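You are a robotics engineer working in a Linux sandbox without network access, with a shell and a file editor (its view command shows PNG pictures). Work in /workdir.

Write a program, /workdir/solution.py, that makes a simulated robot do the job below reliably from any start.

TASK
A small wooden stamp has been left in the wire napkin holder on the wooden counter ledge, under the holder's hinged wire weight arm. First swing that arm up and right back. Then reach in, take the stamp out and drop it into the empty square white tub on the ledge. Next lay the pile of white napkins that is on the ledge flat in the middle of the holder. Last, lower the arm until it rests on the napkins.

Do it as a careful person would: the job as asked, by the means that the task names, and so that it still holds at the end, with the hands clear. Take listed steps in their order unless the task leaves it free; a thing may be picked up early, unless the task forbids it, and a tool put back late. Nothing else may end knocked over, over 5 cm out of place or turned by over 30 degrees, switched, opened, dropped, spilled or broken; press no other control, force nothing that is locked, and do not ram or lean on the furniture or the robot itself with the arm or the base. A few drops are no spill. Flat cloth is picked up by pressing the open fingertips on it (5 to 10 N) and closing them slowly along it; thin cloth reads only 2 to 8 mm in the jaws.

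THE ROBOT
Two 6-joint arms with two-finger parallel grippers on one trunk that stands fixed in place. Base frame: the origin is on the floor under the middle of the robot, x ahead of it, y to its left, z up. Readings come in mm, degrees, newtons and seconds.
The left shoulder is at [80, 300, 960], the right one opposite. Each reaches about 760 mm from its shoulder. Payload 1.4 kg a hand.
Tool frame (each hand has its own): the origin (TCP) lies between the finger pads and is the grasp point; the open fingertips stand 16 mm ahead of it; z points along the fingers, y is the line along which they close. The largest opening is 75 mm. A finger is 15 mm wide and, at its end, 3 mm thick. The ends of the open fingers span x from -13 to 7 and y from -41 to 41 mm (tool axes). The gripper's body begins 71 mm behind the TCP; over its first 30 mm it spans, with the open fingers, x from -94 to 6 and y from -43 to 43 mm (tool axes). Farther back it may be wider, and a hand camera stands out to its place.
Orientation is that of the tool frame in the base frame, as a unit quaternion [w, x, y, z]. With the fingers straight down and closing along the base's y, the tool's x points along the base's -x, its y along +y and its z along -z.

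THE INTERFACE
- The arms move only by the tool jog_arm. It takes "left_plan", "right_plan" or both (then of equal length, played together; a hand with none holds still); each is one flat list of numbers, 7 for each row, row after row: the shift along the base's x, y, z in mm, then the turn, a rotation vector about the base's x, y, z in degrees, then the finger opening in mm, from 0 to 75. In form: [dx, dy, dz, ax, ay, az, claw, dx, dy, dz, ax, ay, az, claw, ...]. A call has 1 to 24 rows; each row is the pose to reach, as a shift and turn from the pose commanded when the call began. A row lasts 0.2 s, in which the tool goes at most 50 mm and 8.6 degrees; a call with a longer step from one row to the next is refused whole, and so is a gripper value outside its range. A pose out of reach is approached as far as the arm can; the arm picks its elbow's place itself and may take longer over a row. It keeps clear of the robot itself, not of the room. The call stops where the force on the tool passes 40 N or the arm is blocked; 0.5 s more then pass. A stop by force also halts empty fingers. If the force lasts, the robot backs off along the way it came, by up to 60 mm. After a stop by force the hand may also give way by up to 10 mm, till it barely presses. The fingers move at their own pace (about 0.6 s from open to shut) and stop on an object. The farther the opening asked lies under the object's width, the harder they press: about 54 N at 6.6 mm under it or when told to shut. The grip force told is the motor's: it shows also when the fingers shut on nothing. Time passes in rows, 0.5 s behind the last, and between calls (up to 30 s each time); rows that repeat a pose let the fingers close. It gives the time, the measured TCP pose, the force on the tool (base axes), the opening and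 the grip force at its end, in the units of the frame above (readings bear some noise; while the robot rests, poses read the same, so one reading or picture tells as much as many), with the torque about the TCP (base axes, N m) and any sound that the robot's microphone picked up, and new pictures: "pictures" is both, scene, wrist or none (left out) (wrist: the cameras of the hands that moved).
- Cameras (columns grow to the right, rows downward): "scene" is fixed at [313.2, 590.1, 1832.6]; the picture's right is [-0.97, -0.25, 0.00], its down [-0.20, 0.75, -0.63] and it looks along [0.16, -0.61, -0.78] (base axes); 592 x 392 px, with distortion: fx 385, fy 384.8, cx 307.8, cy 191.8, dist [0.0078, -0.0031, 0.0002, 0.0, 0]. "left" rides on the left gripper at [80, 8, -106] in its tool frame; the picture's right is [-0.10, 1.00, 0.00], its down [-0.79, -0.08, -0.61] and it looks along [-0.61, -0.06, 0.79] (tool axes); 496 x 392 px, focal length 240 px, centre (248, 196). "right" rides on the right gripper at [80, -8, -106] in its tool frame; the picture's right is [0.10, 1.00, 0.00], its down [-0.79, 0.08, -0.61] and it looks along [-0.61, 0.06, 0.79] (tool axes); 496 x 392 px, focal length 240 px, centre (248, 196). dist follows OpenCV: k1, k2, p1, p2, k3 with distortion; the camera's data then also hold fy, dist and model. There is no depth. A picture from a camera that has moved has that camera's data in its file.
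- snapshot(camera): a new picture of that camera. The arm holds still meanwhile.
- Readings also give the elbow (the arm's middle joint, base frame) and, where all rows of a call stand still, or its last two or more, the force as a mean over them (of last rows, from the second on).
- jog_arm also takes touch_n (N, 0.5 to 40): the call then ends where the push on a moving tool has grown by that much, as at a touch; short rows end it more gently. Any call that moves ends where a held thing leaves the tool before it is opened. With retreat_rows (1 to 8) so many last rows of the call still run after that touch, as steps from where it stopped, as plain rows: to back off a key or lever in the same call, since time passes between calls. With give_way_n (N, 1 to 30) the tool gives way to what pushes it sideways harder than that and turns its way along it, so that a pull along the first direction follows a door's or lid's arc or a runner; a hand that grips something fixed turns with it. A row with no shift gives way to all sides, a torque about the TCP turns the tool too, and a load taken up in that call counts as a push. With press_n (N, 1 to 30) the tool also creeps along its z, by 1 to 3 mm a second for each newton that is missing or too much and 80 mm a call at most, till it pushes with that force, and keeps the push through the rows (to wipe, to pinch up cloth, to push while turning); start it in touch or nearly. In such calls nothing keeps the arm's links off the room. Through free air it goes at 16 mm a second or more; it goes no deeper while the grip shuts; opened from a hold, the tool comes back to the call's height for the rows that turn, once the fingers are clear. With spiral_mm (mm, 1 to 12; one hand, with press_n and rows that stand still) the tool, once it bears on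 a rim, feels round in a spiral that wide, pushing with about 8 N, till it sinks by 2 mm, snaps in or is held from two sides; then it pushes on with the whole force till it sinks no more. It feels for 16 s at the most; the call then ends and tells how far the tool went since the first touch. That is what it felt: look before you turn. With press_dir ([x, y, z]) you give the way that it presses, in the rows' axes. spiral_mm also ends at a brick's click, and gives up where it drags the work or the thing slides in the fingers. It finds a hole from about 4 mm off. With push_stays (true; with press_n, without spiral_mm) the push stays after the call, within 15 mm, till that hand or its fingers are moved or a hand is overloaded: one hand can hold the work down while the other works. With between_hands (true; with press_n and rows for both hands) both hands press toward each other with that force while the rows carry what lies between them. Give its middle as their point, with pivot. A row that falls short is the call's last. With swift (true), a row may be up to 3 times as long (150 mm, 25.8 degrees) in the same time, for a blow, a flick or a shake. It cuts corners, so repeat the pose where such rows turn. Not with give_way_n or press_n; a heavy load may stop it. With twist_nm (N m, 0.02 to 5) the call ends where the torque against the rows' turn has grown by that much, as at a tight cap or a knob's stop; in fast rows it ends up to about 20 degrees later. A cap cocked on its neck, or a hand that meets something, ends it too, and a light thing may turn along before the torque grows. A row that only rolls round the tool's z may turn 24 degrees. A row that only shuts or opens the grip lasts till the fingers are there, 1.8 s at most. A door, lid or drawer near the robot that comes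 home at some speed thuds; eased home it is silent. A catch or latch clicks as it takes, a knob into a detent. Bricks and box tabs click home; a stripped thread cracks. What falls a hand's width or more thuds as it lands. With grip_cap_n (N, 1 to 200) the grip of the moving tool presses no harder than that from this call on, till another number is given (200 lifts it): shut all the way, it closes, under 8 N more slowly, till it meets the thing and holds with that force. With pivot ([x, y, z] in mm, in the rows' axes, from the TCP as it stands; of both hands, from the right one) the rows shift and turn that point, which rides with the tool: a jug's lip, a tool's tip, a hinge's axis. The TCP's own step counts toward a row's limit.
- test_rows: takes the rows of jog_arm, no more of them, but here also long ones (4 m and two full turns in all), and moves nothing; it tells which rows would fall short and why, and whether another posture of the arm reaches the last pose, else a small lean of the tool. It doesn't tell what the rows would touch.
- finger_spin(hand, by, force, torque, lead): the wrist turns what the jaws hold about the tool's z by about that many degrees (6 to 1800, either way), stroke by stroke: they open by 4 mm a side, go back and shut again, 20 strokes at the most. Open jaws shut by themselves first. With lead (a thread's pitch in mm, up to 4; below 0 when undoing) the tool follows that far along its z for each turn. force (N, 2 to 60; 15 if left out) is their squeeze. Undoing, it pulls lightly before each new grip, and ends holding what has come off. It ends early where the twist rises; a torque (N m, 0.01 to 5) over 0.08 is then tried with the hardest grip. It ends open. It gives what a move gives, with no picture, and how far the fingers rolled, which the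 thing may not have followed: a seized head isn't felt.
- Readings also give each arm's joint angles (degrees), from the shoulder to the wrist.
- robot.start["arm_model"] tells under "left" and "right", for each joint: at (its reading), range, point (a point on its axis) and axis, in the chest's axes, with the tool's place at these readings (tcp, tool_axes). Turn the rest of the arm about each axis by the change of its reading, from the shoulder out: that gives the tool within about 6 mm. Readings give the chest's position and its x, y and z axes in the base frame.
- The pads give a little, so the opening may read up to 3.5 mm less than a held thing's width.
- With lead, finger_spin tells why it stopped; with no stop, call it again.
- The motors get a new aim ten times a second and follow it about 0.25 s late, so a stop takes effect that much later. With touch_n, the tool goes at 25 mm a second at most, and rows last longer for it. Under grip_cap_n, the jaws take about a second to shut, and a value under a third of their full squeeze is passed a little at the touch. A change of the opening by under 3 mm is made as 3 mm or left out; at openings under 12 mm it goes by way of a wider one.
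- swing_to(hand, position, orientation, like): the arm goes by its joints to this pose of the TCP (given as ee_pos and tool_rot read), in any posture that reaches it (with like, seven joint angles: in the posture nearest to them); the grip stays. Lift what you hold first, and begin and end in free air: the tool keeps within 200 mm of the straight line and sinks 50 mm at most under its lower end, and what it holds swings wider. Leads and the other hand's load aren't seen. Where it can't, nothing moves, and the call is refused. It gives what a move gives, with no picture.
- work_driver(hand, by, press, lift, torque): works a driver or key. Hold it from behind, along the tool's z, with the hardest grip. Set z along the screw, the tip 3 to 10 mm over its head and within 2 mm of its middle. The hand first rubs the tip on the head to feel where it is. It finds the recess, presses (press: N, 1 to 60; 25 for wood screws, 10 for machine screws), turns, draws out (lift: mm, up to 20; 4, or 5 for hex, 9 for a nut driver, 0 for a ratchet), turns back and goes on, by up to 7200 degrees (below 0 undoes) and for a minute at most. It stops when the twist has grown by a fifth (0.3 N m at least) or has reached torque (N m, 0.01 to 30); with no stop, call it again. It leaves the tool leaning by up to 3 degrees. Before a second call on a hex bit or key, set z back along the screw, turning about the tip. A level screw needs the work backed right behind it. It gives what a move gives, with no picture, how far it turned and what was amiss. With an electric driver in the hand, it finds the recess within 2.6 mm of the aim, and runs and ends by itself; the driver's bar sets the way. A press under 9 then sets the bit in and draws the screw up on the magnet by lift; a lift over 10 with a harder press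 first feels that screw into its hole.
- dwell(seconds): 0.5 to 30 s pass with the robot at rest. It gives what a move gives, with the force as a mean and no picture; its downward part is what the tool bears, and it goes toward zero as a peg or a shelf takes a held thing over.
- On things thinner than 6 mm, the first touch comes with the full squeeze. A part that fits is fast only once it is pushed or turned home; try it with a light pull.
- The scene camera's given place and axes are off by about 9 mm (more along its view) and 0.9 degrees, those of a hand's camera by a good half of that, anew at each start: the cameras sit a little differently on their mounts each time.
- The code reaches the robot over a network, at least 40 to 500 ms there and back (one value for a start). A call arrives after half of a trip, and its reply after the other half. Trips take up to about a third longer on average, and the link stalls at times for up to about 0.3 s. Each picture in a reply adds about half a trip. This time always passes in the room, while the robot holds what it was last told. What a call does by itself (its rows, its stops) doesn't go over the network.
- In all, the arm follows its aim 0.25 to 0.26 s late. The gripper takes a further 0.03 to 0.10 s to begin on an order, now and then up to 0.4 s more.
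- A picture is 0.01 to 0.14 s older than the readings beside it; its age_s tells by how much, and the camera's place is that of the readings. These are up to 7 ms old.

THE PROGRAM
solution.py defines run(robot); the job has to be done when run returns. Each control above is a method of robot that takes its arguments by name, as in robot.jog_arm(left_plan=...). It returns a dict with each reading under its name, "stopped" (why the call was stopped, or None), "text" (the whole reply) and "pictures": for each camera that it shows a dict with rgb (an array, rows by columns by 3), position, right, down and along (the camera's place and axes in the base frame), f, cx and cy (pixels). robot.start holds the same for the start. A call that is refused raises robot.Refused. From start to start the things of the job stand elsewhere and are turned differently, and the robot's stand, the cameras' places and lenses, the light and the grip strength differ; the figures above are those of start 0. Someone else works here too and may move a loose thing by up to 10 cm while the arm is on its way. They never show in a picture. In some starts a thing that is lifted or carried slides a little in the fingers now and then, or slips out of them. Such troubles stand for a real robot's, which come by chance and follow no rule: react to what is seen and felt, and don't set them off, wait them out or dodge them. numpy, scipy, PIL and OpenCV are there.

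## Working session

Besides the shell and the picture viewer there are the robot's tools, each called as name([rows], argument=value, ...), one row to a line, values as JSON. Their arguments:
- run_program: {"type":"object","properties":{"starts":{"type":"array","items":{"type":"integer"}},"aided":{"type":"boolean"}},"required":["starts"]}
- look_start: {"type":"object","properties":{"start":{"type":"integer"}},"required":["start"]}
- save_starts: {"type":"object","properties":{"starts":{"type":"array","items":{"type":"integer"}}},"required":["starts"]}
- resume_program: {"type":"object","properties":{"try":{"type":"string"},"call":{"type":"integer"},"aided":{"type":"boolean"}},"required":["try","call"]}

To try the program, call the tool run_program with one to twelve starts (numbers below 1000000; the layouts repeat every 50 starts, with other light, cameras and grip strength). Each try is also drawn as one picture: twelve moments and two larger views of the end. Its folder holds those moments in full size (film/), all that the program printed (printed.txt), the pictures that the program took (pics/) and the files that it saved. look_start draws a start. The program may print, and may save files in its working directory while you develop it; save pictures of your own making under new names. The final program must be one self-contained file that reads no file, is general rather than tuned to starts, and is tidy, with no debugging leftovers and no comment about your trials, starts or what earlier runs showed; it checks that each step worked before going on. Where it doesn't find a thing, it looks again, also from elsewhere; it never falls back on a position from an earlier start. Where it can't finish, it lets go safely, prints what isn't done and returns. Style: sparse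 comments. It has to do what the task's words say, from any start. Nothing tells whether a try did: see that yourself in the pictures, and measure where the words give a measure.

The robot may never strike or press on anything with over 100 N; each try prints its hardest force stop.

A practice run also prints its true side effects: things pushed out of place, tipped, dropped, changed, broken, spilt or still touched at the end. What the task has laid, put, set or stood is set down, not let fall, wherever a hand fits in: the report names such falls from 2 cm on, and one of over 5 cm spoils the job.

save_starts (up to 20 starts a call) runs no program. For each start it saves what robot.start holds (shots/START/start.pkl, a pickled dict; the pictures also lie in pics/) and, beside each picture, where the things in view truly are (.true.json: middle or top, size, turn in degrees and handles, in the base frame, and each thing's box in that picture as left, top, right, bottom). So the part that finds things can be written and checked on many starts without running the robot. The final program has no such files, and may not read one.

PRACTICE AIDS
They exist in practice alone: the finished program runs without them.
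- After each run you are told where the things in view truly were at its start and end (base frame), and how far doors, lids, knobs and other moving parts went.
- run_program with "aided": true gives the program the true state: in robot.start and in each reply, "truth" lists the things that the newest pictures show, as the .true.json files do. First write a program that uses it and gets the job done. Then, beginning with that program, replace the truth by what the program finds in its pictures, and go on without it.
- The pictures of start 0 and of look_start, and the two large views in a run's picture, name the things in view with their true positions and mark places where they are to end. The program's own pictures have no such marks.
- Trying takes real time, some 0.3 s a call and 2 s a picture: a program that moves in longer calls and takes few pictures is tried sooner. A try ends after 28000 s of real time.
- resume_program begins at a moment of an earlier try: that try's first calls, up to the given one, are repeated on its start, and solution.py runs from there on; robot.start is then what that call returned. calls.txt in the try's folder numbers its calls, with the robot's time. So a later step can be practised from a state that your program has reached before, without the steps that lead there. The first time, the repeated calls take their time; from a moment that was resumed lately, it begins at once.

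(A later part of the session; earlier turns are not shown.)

```bash
cd /workdir && ls dev | head -100 && wc -l dev/p*.py && cat dev/mk.sh && cat dev/p4.py
```

```text
arm1.py
ba0.py
base.py
c1.py
c10.py
c11.py
c12.py
c13.py
c14.py
c15.py
c16.py
c17.py
c18.py
c19.py
c2.py
c20.py
c21.py
c22.py
c23.py
c24.py
c25.py
c26.py
c3.py
c4.py
c5.py
c6.py
c7.py
c8.py
c9.py
dbg.py
drags.py
dry.py
e1.py
ed.py
errs.pkl
exp1.py
eyes.pkl
fake.py
fing.py
hold.py
jo.py
kin.py
l2.sh
lg.sh
m1.py
m2.py
m3.py
mk.sh
mkx.sh
mont.py
mot0.py
off.py
p1.py
p2.py
p3.py
p4.py
pile4.pkl
pile_eyes.pkl
poses.pkl
prof.py
r3.py
reach.py
reach2.py
show.py
sm.py
t1.py
views.pkl
vis0.py
x1.py
zoom.py
  209 dev/p1.py
  140 dev/p2.py
  200 dev/p3.py
  464 dev/p4.py
   18 dev/prof.py
 1031 total
cd /workdir; cat dev/p1.py dev/p2.py dev/p3.py dev/p4.py ${1:+dev/dbg.py} > solution.py


BALL_GRIP = np.array([-1.5, 0, 11])
STAMP_GRIP = np.array([-3, 0, 0])
FINGERTIPS = np.array([5, 0, 15])
RIGHT_BACK, ON_NAPKINS, RIGHT_DOWN = 96.5, -19.0, -24.7
ARM_SEEN, STAMP_SEEN = 0.44, 0.36
KNOB_HEIGHT = 52
CARRY_HEIGHT = 178
PILE_HEIGHT = 16
PILE_BITE = 22
DRAG_FORCE = 5.0
DRAG_SLACK = 5.0
Thing = namedtuple("Thing", "match least turns")
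THINGS = {"holder": Thing(match_holder, 0.42, 1), "tub": Thing(match_tub, 0.55, 2), "pile": Thing(match_pile, 0.6, 4)}


def holding(point, axes, offset):
    """The tool pose with these axes that puts the tool's point offset on the given point."""
    return np.asarray(point, float) - axes @ offset, axes


def backed(pose, distance):
    return pose[0] - distance * pose[1][:, 2], pose[1]


def raised(pose, height):
    return pose[0] + [0, 0, height], pose[1]


class Swing:
    """The hand's pose at the ball for each angle of the weight arm, with a heading that stays the same."""

    def __init__(self, job, hand):
        self.job, self.hand, self.top_shift = job, hand, np.zeros(3)
        for self.yaw, self.top_pitch in [(0, 10), (5, 5), (10, 5), (10, 0), (15, 0), (20, -3), (28, -3)]:
            for self.low_pitch in (35, 28, 20):
                if hand.reaches(*map(self.pose, (98, 60, 30, 0, -20))):
                    return
        raise Failed("the weight arm is out of reach")

    def pose(self, angle, back=0.0):
        axes = facing(-self.yaw * self.hand.side, np.interp(angle, [0, 90], [self.low_pitch, self.top_pitch]))
        ball = ball_place(angle) + self.top_shift * np.interp(angle, [10, 80], [0, 1])
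        return backed(chain(self.job.holder, holding(ball, axes, BALL_GRIP)), back)

    def sight(self, angle, back, aside=0):
        """Looks for the ball of the raised arm and notes its place; says whether it is there."""
        place, axes = self.pose(angle, back)
        self.hand.move((place + [0, aside, 0], axes), claw=55, step=12)
        arm = chain(self.job.holder, moved(arm_pose(angle), np.r_[self.top_shift, 0, 0, 0]))
        shift, quality = self.hand.look().fit_arm(arm)
        if quality > ARM_SEEN:
            self.top_shift += shift
        return quality > ARM_SEEN

    def is_up(self, angle):
        return any(self.sight(angle, back, aside) for back, aside in [(42, 0), (35, 12), (50, -12)])

    def close_in(self, angle):
        self.top_shift[1:] = 0, 4
        self.job.approach(self.hand, "holder", [20, 120, 10], lambda: self.pose(angle, 40), claw=60)
        self.job.approach(self.hand, "holder", [10, 10, 4], lambda: self.pose(angle, 20), claw=45, step=10)

    def advance(self, first, last, drop=0):
        """Goes ahead at the top until the hand is held back, and takes that as the ball's distance."""
        way = self.job.holder[1][:, 0]
        if not self.hand.feel([raised(self.pose(RIGHT_BACK, back), -drop) for back in range(first, last - 20, -3)], way, 3.2):
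            raise Failed("the weight arm's stop wasn't felt")
        self.top_shift[0] += (self.hand.pose()[0] - self.pose(RIGHT_BACK, last)[0]) @ way

    def pinch(self):
        self.hand.relax()
        if not 8 < self.hand.grip(0, force=4) < 15:
            self.let_go(30)
            raise Failed("the fingers missed the weight arm's ball")

    def lead(self, start, end, back=0.0):
        angles = np.linspace(start, end, int(abs(end - start) / 4) + 2)
        self.hand.move(*(self.pose(angle, back) for angle in angles), step=12, free=False)

    def let_go(self, back):
        self.hand.relax()
        self.hand.grip(35)
        self.hand.move(backed(self.hand.pose(), back), step=12)


class Scoop:
    """Poses of a hand with one finger under the pile's near edge, for a pile that lies flat on base."""

    def __init__(self, hand, floor):
        self.hand = hand
        for self.tilt in (28, 23, 33):
            for self.heading in (0, -10, -20):
                if hand.reaches(self.propped(floor, self.tilt), raised(self.propped(floor, 12), 100)):
                    return
        raise Failed("the holder is out of reach")

    def pose(self, base, fingertip, tilt, opening):
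        axes = turn([0, tilt, 0]) @ facing(self.heading, 0, 90)
        return chain(base, holding(fingertip, axes, [0, -opening / 2, 16]))

    def propped(self, base, tilt):
        """Holding the pile tilted about its far edge."""
        return self.pose(base, [51, 0, 0] + turn([0, tilt, 0]) @ [PILE_BITE - 102, 0, 0], tilt, 16)

    def aloft(self, base):
        return raised(self.propped(base, 12), 112 - base[0][2])

    def take(self, base, still_there):
        hand = self.hand
        before, under = (self.pose(base, [x, 0, -18], 25, 60) for x in (-68, PILE_BITE - 51))
        hand.move(self.pose(base, [-72, 0, 10], 25, 60), before, claw=60, step=15, within=3)
        if not still_there():
            raise Failed("the napkins have been moved")
        hand.move(under, step=8, free=False)
        hand.move(self.propped(base, 25), step=6, free=False)
        if not 10 < hand.grip(0, force=30) < 20:
            hand.grip(60)
            hand.move(under, before, step=8)
            raise Failed("the fingers missed the napkins")
        hand.move(raised(self.propped(base, 25), 15), step=10)

    def lay(self, base):
        hand, tilt = self.hand, self.tilt
        hand.move(self.aloft(base), raised(self.propped(base, tilt), 25), step=12)
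        hand.move(raised(self.propped(base, tilt), 8), step=8, free=False)
        hand.move(self.propped(base, tilt), step=4, free=False)
        hand.grip(50)
        hand.move(self.pose(base, [PILE_BITE - 53, 0, 9], tilt, 50), step=5, free=False)
        hand.move(self.pose(base, [-59, 0, 9], tilt, 50), step=5, free=False)
        hand.move(self.pose(base, [-90, 0, 40], tilt, 50), self.pose(base, [-120, 30, 110], tilt, 50), step=15)


class Job:
    def __init__(self, robot):
        self.left, self.right = self.hands = Hand(robot, "left"), Hand(robot, "right")
        self.spots, self.votes = {}, {}
        self.swing = self.scoop = self.put_back = None
        self.stamp_pitch, self.lowest_angle = 45, RIGHT_DOWN

    @property
    def holder(self):
        return standing(self.spots["holder"])

    def inside(self, spots):
        return chain(self.holder, standing(spots, FLOOR))

    def locate(self, hand, name, span):
        """Notes where a thing is. Its quarter turns look much alike, so earlier looks have a say in those."""
        thing, view = THINGS[name], hand.look()
        fits = view.fit(thing.match, self.spots[name], span, thing.turns)
        votes = np.array([fit.score for fit in fits])
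        if np.linalg.norm((fits[0].spot - self.spots[name])[:2]) < 30:
            votes += 0.7 * self.votes.get(name, 0)
        spot, view.pose, quality, _ = fits[votes.argmax()]
        expected = np.linalg.norm((spot - self.spots[name])[:2]) < 15
        if quality < thing.least * (0.7 if expected else 1):
            raise Failed(f"the {name} is not in sight")
        self.spots[name], self.votes[name] = spot, np.roll(votes, -votes.argmax())
        hand.believe(view.pose)
        return view

    def approach(self, hand, name, span, pose, **options):
        """Goes to a pose by a thing and looks, until the thing is where it was last seen."""
        for _ in range(4):
            before = self.spots[name]
            hand.move(pose(), **options)
            view = self.locate(hand, name, span)
            if np.linalg.norm((self.spots[name] - before)[:2]) < 15:
                return view
        raise Failed(f"the {name} doesn't stay in its place")

    def view_holder(self, hand, attempt=0):
        x, y, z, yaw = [(-115, 45, 135, 18), (-120, 90, 140, 32), (-130, 10, 135, 5)][attempt % 3]
        place = np.array([x, y * hand.side, z])
        self.park_all(but=hand)
        hand.move(hand.choose(chain(self.holder, (place, facing(-yaw * hand.side, pitch))) for pitch in range(48, 20, -3)), claw=75)
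        return self.locate(hand, "holder", [20, 120, 10])

    def view_side(self, hand, name, attempt=0):
        y = self.spots["holder"][1] + hand.side * (280, 200, 380)[attempt % 3]
        self.park_all(but=hand)
        hand.move(hand.choose((np.array([-140, y, CARRY_HEIGHT]), facing(0, pitch)) for pitch in range(50, 20, -5)))
        self.spots[name] = np.array([0, y, 0])
        return self.locate(hand, name, [70, 200, 45])

    def park_all(self, but=None):
        for hand in self.hands:
            place = np.array([330, 300 * hand.side, 1135.0])
            if hand is not but and not hand.holds() and np.linalg.norm(hand.reading()[0] - place) > 30:
                hand.claw = 75
                hand.follow([(place, facing(0, 50))], 40, True)

    def survey(self, attempt):
        fits = []
        x, share, yaw = [(390, 0.6, 28), (370, 0.8, 35), (380, 0.5, 15)][attempt % 3]
        for hand in self.hands:
            y = 300 * hand.side
            way_up = [(np.array([285, y, 1000]), facing(0, 85)), (np.array([300, y, 1115]), facing(0, 62))]
            way_up = [pose for pose in way_up if pose[0][2] > hand.reading()[0][2]]
            hand.follow([*way_up, (np.array([x, share * y, 1135]), facing(-yaw * hand.side, 48))], 40, True)
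        for hand in self.hands:
            hand.frame = np.array([560.0, 0, 955]), np.eye(3)
            fits += hand.look().fit(match_holder, np.zeros(3), [10, 220, 4], doubt=np.array([35, 0.2, 12, 3, 3, 5]))
        best = max(fits, key=lambda fit: fit.quality)
        if best.quality < THINGS["holder"].least:
            raise Failed("the holder is not in sight")
        self.spots["holder"] = best.spot
        self.align([fit.pose for fit in fits])
        self.swing = Swing(self, self.left if self.left.as_read(self.holder)[0][1] > 0 else self.right)

    def align(self, poses):
        """Turns the ledge frame so that it agrees with both hands' distances from the ledge."""
        read = self.left.reading()[0] - self.right.reading()[0]
        ahead = poses[0][0][0] - poses[1][0][0]
        yaw = np.degrees(np.arcsin(ahead / np.linalg.norm(read[:2])) - np.arctan2(read[0], read[1]))
        for hand, pose in zip(self.hands, poses):
            hand.frame = hand.frame[0], yawed(yaw)
            hand.believe(pose)

    def raise_arm(self, attempt):
        swing, hand = self.swing, self.swing.hand
        view = self.view_holder(hand, attempt)
        if not (attempt and swing.is_up(90)):
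            spot, quality = view.find(match_stamp, self.inside, np.zeros(3), [60, 85, 45])
            if quality > STAMP_SEEN and abs(spot[1]) < 20:
                angle = np.degrees(np.arctan2(FLOOR + 69.5 - HINGE[2], HINGE[0] - 15 - spot[0]))
            else:
                angle = self.lowest_angle
            swing.close_in(angle)
            hand.move(swing.pose(angle, (0, -4, -2, -6)[attempt % 4]), claw=30, step=6, within=2)
            swing.pinch()
            swing.lead(angle, 90)
            swing.let_go(30)
            if not swing.is_up(90):
                raise Failed("the weight arm didn't stay up")
        hand.grip(4, force=30)
        hand.move(raised(swing.pose(90, 23), -2), step=6, within=2)
        swing.advance(25, 13, drop=2)
        hand.move(swing.pose(RIGHT_BACK, 30), step=8)
        if not swing.is_up(RIGHT_BACK):
            raise Failed("the weight arm didn't stay back")
        hand.move(swing.pose(RIGHT_BACK, 110))

    def carrying(self, place, steepest=None):
        pitches = range(steepest or self.stamp_pitch, 0, -3)
        return self.right.choose(holding(place, facing(yaw, pitch), STAMP_GRIP) for pitch in pitches for yaw in (5, 15, -10, 30))

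    def take_stamp(self, attempt):
        hand = self.right

        def grasp(view):
            spot, quality = view.find(match_stamp, self.inside, np.zeros(3), [60, 85, 45])
            if quality < STAMP_SEEN:
                raise Failed("the stamp is not in sight")
            knob = raised(self.inside(spot), KNOB_HEIGHT)[0]
            return hand.choose(holding(knob, facing(yaw, pitch), STAMP_GRIP) for pitch in range(42, 15, -4) for yaw in (10, 20, 28))

        pose = grasp(self.view_holder(hand, attempt))
        hand.move(backed(pose, 50))
        pose = grasp(self.locate(hand, "holder", [20, 120, 10]))
        hand.move(backed(pose, 40), pose, claw=65, step=10, within=3.5)
        hand.relax()
        if not 12 < hand.grip(0, force=25) < 37:
            hand.grip(65)
            raise Failed("the fingers missed the stamp")
        self.stamp_pitch = round(np.degrees(np.arcsin(-pose[1][2, 2])))
        above = self.carrying([pose[0][0] - 15, pose[0][1], CARRY_HEIGHT])
        self.put_back = lambda: (hand.move(above, pose, step=15), hand.grip(65))
        hand.move(self.carrying(raised(pose, 25)[0]), step=10)
        hand.move(above, step=20, within=6)

    def drop_stamp(self):
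        hand = self.right

        def over_tub(height):
            return self.carrying(standing(self.spots["tub"], height)[0])

        self.approach(hand, "tub", [50, 120, 45], lambda: self.carrying([-55, self.spots["tub"][1] + 25, CARRY_HEIGHT], 62), step=20)
        if not hand.holds():
            raise Failed("the stamp slipped out of the fingers")
        pitch = np.arcsin(-over_tub(100)[1][2, 2])
        hand.move(over_tub(168), over_tub(125 - 42 * np.tan(pitch)), step=10)
        hand.relax()
        hand.grip(float(hand.value("width")) + 10)
        hand.move(over_tub(160), step=15)

    def stamp_in_tub(self):
        hand = self.right

        def pose():
            place = standing(self.spots["tub"], 175)[0] + [-25, 25, 0]
            return hand.choose((place, facing(yaw, pitch, -90)) for pitch in range(60, 5, -5) for yaw in (0, 15))
        return self.approach(hand, "tub", [40, 100, 20], pose, claw=75).coloured_share(standing(self.spots["tub"])) > 0.012

    def bin_stamp(self, attempt):
        hand = self.right
        self.view_side(hand, "tub", attempt)
        if hand.holds() or not (attempt and self.stamp_in_tub()):
            if not hand.holds():
                self.take_stamp(attempt)
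            self.drop_stamp()
            if not self.stamp_in_tub():
                raise Failed("the stamp is not in the tub")

    def drag(self, target):
        """Presses both fingertips on the pile and slides it over the ledge toward the target spot."""
        hand, start = self.left, self.spots["pile"]

        def path(pose):
            grip = chain(inverse(standing(start)), pose)
            return [chain(standing(spot), grip) for spot in np.linspace(start, end, 5)]

        # Only steep fingers bring their pads down on the paper, and they have to stay over the ledge.
        for ahead, pitch in [(5, 60), (5, 57), (5, 54), (-15, 57), (-30, 57), (-30, 54), (-42, 54), (-42, 51)]:
            end = np.r_[max(target[0] - DRAG_SLACK, -59 - ahead), target[1:]]
            touch = holding(standing(start, PILE_HEIGHT)[0] + [ahead, 0, 0], facing((start[2] - end[2]) / 2, pitch), FINGERTIPS)
            if hand.reaches(raised(touch, 10), raised(path(touch)[-1], 10)):
                break
        else:
            raise Failed("the napkins are out of reach")
        hand.move(backed(touch, 35), raised(touch, 8), claw=min(70, 95 + 1.5 * ahead), step=12, within=3)
        hand.press([touch], [0, 0, -DRAG_FORCE])
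        if self.pile_stays():
            way = (end - start) * [1, 1, 0]
            hand.press(path((hand.pose()[0], touch[1])), DRAG_FORCE * (0.55 * way / np.linalg.norm(way) - [0, 0, 1]))
            self.spots["pile"] = end
        hand.relax()
        hand.move(raised(hand.pose(), 10), backed(raised(hand.pose(), 10), 20), step=8)

    def pile_stays(self):
        fit, = self.left.look().fit(match_pile, self.spots["pile"], [60, 110, 20])
        return fit.quality > 0.45 and np.linalg.norm((fit.spot - self.spots["pile"])[:2]) < 18

    def slide_to_edge(self):
        """Squares the pile up and slides it until it overhangs enough to get a finger under it."""
        def viewpoint():
            place = standing(self.spots["pile"], 90)[0] - [45, 0, 0]
            return self.left.choose((place, facing(0, pitch)) for pitch in range(58, 20, -4))

        lane = self.spots["holder"][1] + 260
        for _ in range(7):
            self.approach(self.left, "pile", [60, 110, 45], viewpoint, claw=75)
            x, y, yaw = self.spots["pile"]
            skew = square(yaw)
            if -66 < x < -55 and abs(skew) < 12:
                return
            if abs(skew) > 20 or abs(skew) > 10 and x < -45:
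                self.drag(np.array([-35, lane + np.copysign(45, lane - y), yaw - 1.1 * skew]))
            else:
                self.drag(np.array([-59, np.clip(y, lane - 20, lane + 40), yaw - 1.1 * skew]))
        raise Failed("the napkins would not slide to the ledge's edge")

    def take_pile(self):
        hand = self.left
        scoop = self.scoop = Scoop(hand, raised(self.holder, FLOOR))

        def base():
            return standing([*self.spots["pile"][:2], square(self.spots["pile"][2])])

        hand.move(scoop.pose(base(), [-85, 0, 35], 30, 75))
        self.locate(hand, "pile", [30, 110, 10])
        if self.spots["pile"][0] > -52:
            raise Failed("the napkins don't overhang the ledge")
        scoop.take(base(), self.pile_stays)
        middle = standing([-10, self.spots["pile"][1], 0])
        self.put_back = lambda: scoop.lay(middle)
        hand.move(raised(scoop.propped(middle, 18), 25), scoop.aloft(middle), step=15)

    def pile_in_holder(self, hand, attempt):
        spot, quality = self.view_holder(hand, attempt).find(match_pile, self.inside, np.zeros(3), [50, 55, 180])
        return spot if quality > 0.5 else None

    def nudge(self, hand, spot):
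        """Pushes the pile toward the holder's middle with the shut fingertips."""
        way = np.array([1, 0, 0] if -spot[0] > abs(spot[1]) else [0, -np.sign(spot[1]), 0])
        touch = np.array([spot[0] - 15 * abs(way[1]), spot[1], FLOOR + 8]) - 56 * way
        start, end = np.clip(touch - 12 * way, [-150, -100, 0], 100), touch - (spot @ way) * way
        choices = [facing(-yaw * way[1], pitch) for yaw in (40, 30, 20) for pitch in (36, 30, 25)]
        pose = hand.choose(chain(self.holder, holding(start, axes, FINGERTIPS)) for axes in choices)
        hand.move(backed(pose, 90), claw=0, step=20)
        hand.move(backed(pose, 30), step=10, within=4)
        hand.move(pose, (pose[0] + self.holder[1] @ (end - start), pose[1]), pose, step=5, free=False)
        hand.move(backed(pose, 90), step=12)

    def centre_pile(self, attempt):
        hand = self.left
        for _ in range(6):
            spot = self.pile_in_holder(hand, attempt)
            if spot is None:
                raise Failed("the napkins don't lie flat in the holder")
            if max(-spot[0], abs(spot[1])) < 12:
                return
            if -spot[0] > abs(spot[1]) or spot[1] * hand.side < 0:
                self.nudge(hand, spot)
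            else:
                hand = self.right if hand is self.left else self.left
        raise Failed("the napkins would not slide to the middle of the holder")

    def lay_pile(self, attempt):
        hand = self.left
        may_be_in = attempt or self.lowest_angle == ON_NAPKINS
        if not hand.holds() and (not may_be_in or self.pile_in_holder(hand, attempt) is None):
            self.view_side(hand, "pile", attempt)
            self.slide_to_edge()
            self.take_pile()
        if hand.holds():
            self.approach(hand, "holder", [20, 120, 10], lambda: self.scoop.aloft(self.inside([-8, 20 * attempt, 0])), step=20)
            self.scoop.lay(self.inside([-8, 0, 0]))
        self.centre_pile(attempt)
        self.lowest_angle = ON_NAPKINS

    def lower_arm(self, attempt):
        swing, hand = self.swing, self.swing.hand
        self.view_holder(hand, attempt)
        swing.close_in(10)
        hand.move(swing.pose(RIGHT_BACK, 100))
        if swing.is_up(RIGHT_BACK) and swing.sight(RIGHT_BACK, 24):
            swing.advance(20, -1)
            swing.pinch()
            swing.lead(RIGHT_BACK, -10, -1)
            hand.feel([swing.pose(angle, -1) for angle in np.arange(-12, -27, -1.2)], np.array([0, 0, -1]), 3)
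            swing.let_go(40)
        shift, quality = self.view_holder(hand, attempt).fit_arm(chain(self.holder, arm_pose(ON_NAPKINS)))
        if quality < ARM_SEEN or np.linalg.norm(shift) > 12:
            raise Failed("the weight arm doesn't rest on the napkins")

    def check_pile(self, attempt):
        spot = self.pile_in_holder(self.swing.hand, attempt)
        if spot is None or max(-spot[0], abs(spot[1])) > 16:
            raise Failed("the napkins are no longer in the middle of the holder")

    def withdraw(self):
        """Takes empty hands away from the ledge, and lifts a loaded one clear."""
        for hand in self.hands:
            if self.swing and hand.pose()[0][0] > -190:
                if not hand.holds():
                    hand.move(backed(hand.pose(), 40), step=12)
                place, axes = hand.pose()
                hand.move((np.r_[place[:2], max(place[2], CARRY_HEIGHT)], axes), step=20)
        if self.swing:
            self.park_all()

    def work(self, *steps):
        """Does the steps in turn, with several attempts at each; says whether all of them worked."""
        for step in steps:
            for attempt in range(4):
                try:
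                    step(attempt)
                    break
                except Failed as trouble:
                    print(trouble)
                    self.withdraw()
            else:
                return False
        return True


def run(robot):
    job = Job(robot)
    if job.work(job.survey, job.raise_arm, job.bin_stamp, job.lay_pile, job.lower_arm) and not job.work(job.check_pile):
        job.work(job.raise_arm, job.lay_pile, job.lower_arm, job.check_pile)
    job.park_all()
```

```bash
cd /workdir && cat dev/p1.py dev/p2.py
```

```text
from collections import namedtuple

import cv2
import numpy as np
from scipy.spatial.transform import Rotation

BLURS = (4.0, 2.2, 1.2, 0.7)


def turn(rotvec):
    return Rotation.from_rotvec(np.array(rotvec, float), degrees=True).as_matrix()


def yawed(degrees):
    return turn(np.multiply.outer(degrees, [0, 0, 1]))


def facing(yaw, pitch, roll=0.0):
    """Tool axes for fingers that head along yaw and point pitch degrees below level."""
    return Rotation.from_euler("ZYZ", [yaw, 90 + pitch, roll], degrees=True).as_matrix()


def apply(axes, vector):
    return (axes @ np.asarray(vector, float)[..., None])[..., 0]


def chain(a, b):
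    """Pose b, given in the frame of pose a. A pose is (place, axes), or arrays of them."""
    return a[0] + apply(a[1], b[0]), a[1] @ b[1]


def inverse(pose):
    back = np.swapaxes(pose[1], -1, -2)
    return -apply(back, pose[0]), back


def gap(a, b):
    """Shift and turn that lead from pose a to pose b."""
    return np.r_[b[0] - a[0], Rotation.from_matrix(b[1] @ a[1].T).as_rotvec(degrees=True)]


def moved(pose, change):
    return pose[0] + change[..., :3], turn(change[..., 3:6]) @ pose[1]


def strokes(points, step, *extra):
    """Samples of a polyline as rows of place, direction and the extra values."""
    points = np.asarray(points, float)
    rows = []
        length = np.linalg.norm(b - a)
        count = max(1, round(length / step))
        rows += [[*(a + (b - a) * (i + 0.5) / count), *((b - a) / length), *extra] for i in range(count)]
    return np.array(rows)


def solid(foot, top, step):
    """Samples round the top and the sides of a convex body, each with its face's normal."""
    rows = []
    for face in [top] + [[foot[i - 1], foot[i], top[i], top[i - 1]] for i in range(len(top))]:
        normal = np.cross(face[1] - face[0], face[2] - face[1])
        rows.append(strokes([*face, face[0]], step, *normal / np.linalg.norm(normal)))
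    return np.vstack(rows)


def oblong(half_x, half_y, z, radius=0.0):
    """Corners of a level rectangle, anticlockwise, rounded if a radius is given."""
    corners = []
    for i, (x, y) in enumerate([(1, 1), (-1, 1), (-1, -1), (1, -1)]):
        for angle in np.radians(90 * i + np.array([0, 45, 90] if radius else [0])):
            corners.append([x * (half_x - radius) + radius * np.cos(angle), y * (half_y - radius) + radius * np.sin(angle), z])
    return np.array(corners)


def wire_sides(wires, eye):
    """The two outlines that round wires show to an eye."""
    across = np.cross(wires[:, 3:6], wires[:, :3] - eye)
    across *= wires[:, 6:] / np.linalg.norm(across, axis=1)[:, None]
    return np.vstack([np.c_[wires[:, :3] + side * across, wires[:, 3:6]] for side in (1, -1)])


def search(score, spread, seeds=None, levels=(1, 2, 3), keep=12, brood=96):
    """Best parameters and their score, by an evolution strategy from many seeds, coarse to fine."""
    rng = np.random.default_rng(0)
    dims = len(spread)
    if seeds is None:
        seeds = rng.normal(size=(4000, dims)) * spread
    values = np.concatenate([score(part, levels[0]) for part in np.array_split(seeds, len(seeds) // 200 + 1)])
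    means = np.zeros((keep, dims))
    for mean in means:
        mean[:] = seeds[values.argmax()]
        values[np.abs((seeds - mean) / spread).max(1) < 1.2] -= 0.1
    covs = np.tile(np.diag((0.35 * np.array(spread)) ** 2), (len(means), 1, 1))
    for i, level in enumerate([*np.repeat(levels, 6), *[levels[-1]] * 3 * dims]):
        steps = rng.normal(size=(len(means), brood, dims)) @ np.swapaxes(np.linalg.cholesky(covs), 1, 2)
        values = np.array([score(mean + step, level) for mean, step in zip(means, steps)])
        best = np.take_along_axis(steps, np.argsort(-values)[:, :brood // 8, None], 1)
        means = means + best.mean(1)
        covs = 0.4 * covs + 0.75 * np.swapaxes(best, 1, 2) @ best / best.shape[1]
        order = np.argsort(-values.max(1))[:max(2, int(len(means) * (0.88 if i > 3 else 1)))]
        means, covs = means[order], covs[order]
    values = score(means, levels[-1])
    return means[values.argmax()], float(values.max())


def gradients(image):
    image = cv2.GaussianBlur(image, (0, 0), 0.6)
    return cv2.Scharr(image, cv2.CV_32F, 1, 0) / 32, cv2.Scharr(image, cv2.CV_32F, 0, 1) / 32


class Picture:
    """Scores models against a picture; an eye is the camera's pose in the model's frame."""

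    def __init__(self, data):
        self.f, self.cx, self.cy = (float(data[key]) for key in ("f", "cx", "cy"))
        self.rgb = data["rgb"].astype(np.float32)
        self.clear = np.ones(self.rgb.shape[:2], np.uint8)
        self.maps = {}

    def hide(self, corners, eye):
        u, v = self.project(corners, eye)
        hull = cv2.convexHull(np.c_[u[0], v[0]].astype(np.int32))
        cv2.fillConvexPoly(self.clear, hull, 0)
        cv2.polylines(self.clear, [hull], True, 0, 8)

    def feature(self, name):
        red, green, blue = np.moveaxis(self.rgb, 2, 0)
        low, high = self.rgb.min(2), self.rgb.max(2)
        if name == "edge":
            gx, gy = gradients(self.rgb)
            xx, yy, xy = (gx * gx).mean(2), (gy * gy).mean(2), (gx * gy).mean(2)
            size = np.sqrt(xx + yy) + 1e-3
            return np.dstack([yy - xx, -2 * xy]) / (size * (size + 6))[..., None]
        if name == "blank":
            busy = cv2.blur(np.linalg.norm(self.feature("edge"), axis=2), (5, 5))
            return np.clip(self.feature("white") - 3 * busy + 0.4, -1, 1)
        crimson = (0.3 * red + 0.7 * blue - green) / (high + 20)
        if name == "white":
            return np.clip((low / (high + 15) - 0.55) / 0.2, -1, 1)
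        if name == "red":
            return np.clip((crimson - 0.08) / 0.12, -1, 1)
        tones = {"paler": 200 * (low + 5) / (high + 10), "lighter": 100 * np.log(high + 20), "redder": 300 * crimson}
        slope = np.dstack(gradients(tones[name]))
        return slope / (np.linalg.norm(slope, axis=2)[..., None] + 6)

    def lookup(self, name, level, u, v):
        if name not in self.maps:
            image = self.feature(name)
            image[self.clear == 0] = 0
            self.maps[name] = [cv2.GaussianBlur(image, (0, 0), blur) for blur in BLURS]
        return cv2.remap(self.maps[name][level], u - 0.5, v - 0.5, cv2.INTER_LINEAR)

    def project(self, model, eye):
        """Pixels of the model's points and, where it has them, their directions."""
        back = np.swapaxes(eye[1].reshape(-1, 3, 3), 1, 2).astype(np.float32)
        columns = model.T.astype(np.float32)
        point = back @ columns[:3] - back @ eye[0].reshape(-1, 3, 1).astype(np.float32)
        depth = np.maximum(point[:, 2], 5)
        x, y = point[:, 0] / depth, point[:, 1] / depth
        pixels = self.f * x + self.cx, self.f * y + self.cy
        if len(columns) == 3:
            return pixels
        way = back @ columns[3:6]
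        du, dv = way[:, 0] - x * way[:, 2], way[:, 1] - y * way[:, 2]
        size = np.sqrt(du * du + dv * dv + 1e-3)
        if len(columns) == 9:
            shown = eye[0].reshape(-1, 3) @ columns[6:] > (columns[:3] * columns[6:]).sum(0)
            du, dv = du * shown, dv * shown
        return *pixels, du / size, dv / size

    def edges(self, model, eye, level):
        u, v, du, dv = self.project(model, eye)
        field = self.lookup("edge", level, u, v)
        return (field[..., 0] * (du * du - dv * dv) + field[..., 1] * 2 * du * dv).mean(1)

    def borders(self, name, model, eye, level):
        """How well the picture grows paler, or lighter, to the left of the model's lines."""
        u, v, du, dv = self.project(model, eye)
        field = self.lookup(name, level, u, v)
        return (field[..., 0] * dv - field[..., 1] * du).mean(1)

    def colour(self, name, points, eye, level):
        return self.lookup(name, level, *self.project(points, eye)).mean(1)


def holder_wires():
    frame = oblong(75.5, 101, 12)
    wires = [strokes([*frame, frame[0]], 9, 1.5)]
    wires += [strokes([(-71, y, 12.2), (60, y, 12.2)], 11, 1.0) for y in 23.15 * np.arange(-3.5, 4)]
    wires.append(strokes([(75.5, y, z) for y, z in [(-30, 15), (-30, 68), (-23, 75.5), (23, 75.5), (30, 68), (30, 15)]], 11, 0.9))
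    bow = [(26.3 * np.cos(a), 0, 62.2 + 26.3 * np.sin(a)) for a in np.linspace(0, np.pi, 9)]
    hoop = np.array([(26.3, 0, 15), *bow, (-26.3, 0, 15)])
    return np.vstack(wires + [strokes(hoop + [x, y, 0], 8, 1.2) for x in (-37.6, 37.6) for y in (-101, 101)])


HOLDER = holder_wires()
FINGER = np.array([[-41, 38.7, -26.2], [-6.5, 37.5, 14.3], [3.9, 37.5, 14.6], [6.2, 40.0, 13.6],
                   [4.8, 45.3, -10.4], [4.9, 61.2, -48.8], [9.6, 58.6, -61.4]])
HELD_STAMP = np.array([[x, y, z] for x, z in [(-15, -10), (45, 5), (25, 50)] for y in (-20, 20)])
HAND_ERROR = np.array([7, 0.2, 7, 3, 3, 3])


def hand_picture(data, mount, width, loads=()):
    picture = Picture(data)
    finger = np.vstack([FINGER, [[-70, 40, -62], [-70, 62, -62]]]) - [0, 37.5 - width / 2, 0]
    body = np.array([[x, y, z] for x in (9, -90) for y in (-62, 62) for z in (-60, -90)])
    for part in (finger, finger * [1, -1, 1], body, *loads):
        picture.hide(part, mount)
    return picture


def ring(corners, step, *extra):
    return strokes([*corners, corners[0]], step, *extra)


LEDGE_LINE = strokes([(0, 260, 0), (0, -260, 0)], 13)
LEDGE_EDGES = [("paler", 80, 0), ("paler", -80, -10), ("lighter", -80, -30)]
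PILE_FOOT, PILE_COVER = oblong(50.5, 52.5, 1) @ yawed(2).T, oblong(50.5, 53, 16) @ yawed(-0.7).T + [7.4, 0, 0]
PILE, PILE_RIM = solid(PILE_FOOT, PILE_COVER, 8), ring(PILE_COVER, 6)
PILE_TOP = np.array([[x, y, 16] for x in np.linspace(-42, 42, 5) for y in np.linspace(-44, 44, 5)])
TUB_BODY = solid(oblong(45, 50, 1, 10), oblong(55, 60, 97, 13), 16)
TUB = np.vstack([TUB_BODY[TUB_BODY[:, 2] < 95], ring(oblong(59, 64, 100, 17), 16, 0, 0, 1)])
TUB_RIM, TUB_MOUTH = ring(oblong(59, 64, 100, 17), 10), ring(oblong(52, 57, 100, 11), 10)
TUB_WALL = np.vstack([ring(oblong(half, half + 4, z, 10), 25)[:, :3] for half, z in [(36, 12), (40, 38), (43, 64), (46, 86), (36, 100)]])
TUB_OPENING = np.array([[x, y, 100] for x in range(-48, 49, 2) for y in range(-48, 49, 2)])
STAMP_BASE = solid(oblong(17, 17, 0), oblong(17, 17, 12), 4)
STAMP_PAD = np.array([[18 * np.cos(a), 18 * np.sin(a), z] for a in np.linspace(-1, 1, 7) for z in (2, 6, 9)])
STAMP_OUTLINE = np.vstack([strokes([(0, r * side, z) for r, z in [(15, 12), (8, 30), (15, 55), (7.5, 68)]], 3) for side in (1, -1)])
FLOOR, HINGE, ARM_LENGTH, BALL_RADIUS = 14.0, np.array([75.5, 0, 75.3]), 116.5, 6.0
ARM_WIRES = np.vstack([strokes([(-8, 19 * side, 0), (8 - ARM_LENGTH, 1.5 * side, 0)], 4, 1.0) for side in (1, -1)])


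def match_holder(picture, eye, level):
    return 2.5 * picture.edges(wire_sides(HOLDER, eye[0].mean(0)), eye, level)


def match_pile(picture, eye, level):
    return (0.5 * picture.edges(PILE_RIM, eye, level) + 0.15 * picture.borders("lighter", PILE_RIM, eye, level)
            + 2 * picture.borders("paler", PILE, eye, level) + 0.3 * picture.colour("blank", PILE_TOP, eye, level))


def match_tub(picture, eye, level):
    return (picture.edges(TUB, eye, level) + 2 * picture.borders("paler", TUB, eye, level)
            + 0.4 * picture.edges(TUB_RIM, eye, level) - 0.6 * picture.borders("lighter", TUB_MOUTH, eye, level)
            + 0.5 * picture.colour("blank", TUB_WALL, eye, level))


def match_stamp(picture, eye, level):
    front = yawed(np.degrees(np.arctan2(eye[0][:, 1], eye[0][:, 0])))
    head_on = chain(inverse((np.zeros(3), front)), eye)
    return (0.7 * picture.edges(STAMP_OUTLINE, head_on, level) + 2 * picture.borders("redder", STAMP_BASE, eye, level)
            + 0.3 * picture.colour("red", STAMP_PAD, head_on, level))


def match_arm(picture, eye, level):
    centre = np.array([-ARM_LENGTH, 0, 0])
    sight = eye[0].mean(0) - centre
    circle = np.linspace(0, 2 * np.pi, 25)
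    outline = centre + BALL_RADIUS * np.c_[np.cos(circle), np.sin(circle)] @ np.linalg.svd(sight[None])[2][1:]
    outline = np.c_[(outline[1:] + outline[:-1]) / 2, np.diff(outline, axis=0)]
    return picture.edges(wire_sides(ARM_WIRES, eye[0].mean(0)), eye, level) + 0.7 * picture.edges(outline, eye, level)


def arm_pose(angle):
    """The weight arm in the holder's frame; the angle is 0 where it is level and 90 where it is upright."""
    return HINGE, turn([0, angle, 0])


def ball_place(angle):
    return HINGE + turn([0, angle, 0]) @ [-ARM_LENGTH, 0, 0]


def standing(spot, height=0.0):
    """Pose of an upright thing from its spot: x, y and yaw."""
    spot = np.asarray(spot, float)
    return spot * [1, 1, 0] + [0, 0, height], yawed(spot[..., 2])


def square(angle):
    return (angle + 45) % 90 - 45


def scatter(middle, half, count):
    return middle + np.random.default_rng(1).uniform(-1, 1, (count, len(half))) * half


Fit = namedtuple("Fit", "spot pose quality score")


class View:
    """A hand camera's picture with the hand's pose in the ledge frame, which the fits correct."""

    def __init__(self, picture, pose, mount):
        self.picture, self.pose, self.mount = picture, pose, mount

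    def eye(self, errors=np.zeros((1, 6))):
        return chain(moved(self.pose, errors), self.mount)

    def match_ledge(self, eye, level):
        y = self.pose[0][1]
        return sum(self.picture.borders(name, LEDGE_LINE + [x, y, z, 0, 0, 0], eye, level) for name, x, z in LEDGE_EDGES) / 4

    def fit_ledge(self, doubt):
        def score(errors, level):
            return self.match_ledge(self.eye(errors), level) - 0.003 * ((errors / doubt) ** 2).sum(1)
        return search(score, doubt)

    def fit(self, match, guess, span, turns=1, doubt=HAND_ERROR):
        """Fits of a thing on the ledge and of the hand's pose, one for each quarter turn from the guess."""
        def thing(x, eye, level):
            return match(self.picture, chain(inverse(standing(x[:, 6:])), eye), level)

        def score(x, level):
            eye = self.eye(x)
            off_ledge = np.abs(x[:, 6] - np.clip(x[:, 6], -78, 45))
            return thing(x, eye, level) + self.match_ledge(eye, level) - 0.004 * ((x[:, :6] / doubt) ** 2).sum(1) - 0.05 * off_ledge

        def staying(x, level):
            return score(x, level) + 0.05 * np.exp(-(((x[:, 6:] - guess) / [6, 14, 3]) ** 2).sum(1))

        wide = scatter(np.r_[self.fit_ledge(doubt)[0], guess], [2, 0, 2, 0, 0, 0, *span], 8000)
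        near = scatter(np.r_[np.zeros(6), guess], [*HAND_ERROR, 3, 8, 3], 2000)
        spread = [6, 0.3, 6, 1.5, 1.5, 1.5, 9, 9, 6]
        fits = [max(search(staying, spread, wide), search(staying, spread, near, keep=4), key=lambda fit: fit[1])]
        if turns > 1:
            rough = fits[0][0]
            seeds = scatter(np.r_[rough[:8], guess[2] + square(rough[8] - guess[2])], [2, 0, 2, 0, 0, 0, 14, 14, 3], 800)
            fits = [search(score, spread, seeds + 90 * quarter * np.eye(9)[8], keep=2) for quarter in range(turns)]
        return [Fit(x[6:], moved(self.pose, x), float(thing(x[None], self.eye(x[None]), 3)[0]), value) for x, value in fits]

    def find(self, match, placed, guess, span, tries=6000):
        """Spot of a thing and how well it matches, with the hand's pose taken as it is."""
        eye = self.eye()
        return search(lambda spots, level: match(self.picture, chain(inverse(placed(spots)), eye), level),
                      [10, 10, 10], scatter(guess, span, tries), keep=20, brood=48)

    def coloured_share(self, tub):
        """How much of the tub's mouth shows something that isn't white."""
        eye = chain(inverse(tub), self.eye())
        return float((self.picture.lookup("white", 3, *self.picture.project(TUB_OPENING, eye)) < 0).mean())

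    def fit_arm(self, arm):
        """How far the weight arm is seen from its given pose, and how well it matches."""
        doubt = np.array([0.5, 7, 9, 2.5, 1.5, 1.5])

        def match(errors, level):
            return match_arm(self.picture, chain(inverse(arm), self.eye(errors)), level)
        errors = search(lambda errors, level: match(errors, level) - 0.008 * ((errors / doubt) ** 2).sum(1), doubt)[0]
        return -errors[:3], float(match(errors[None], 3)[0])
```

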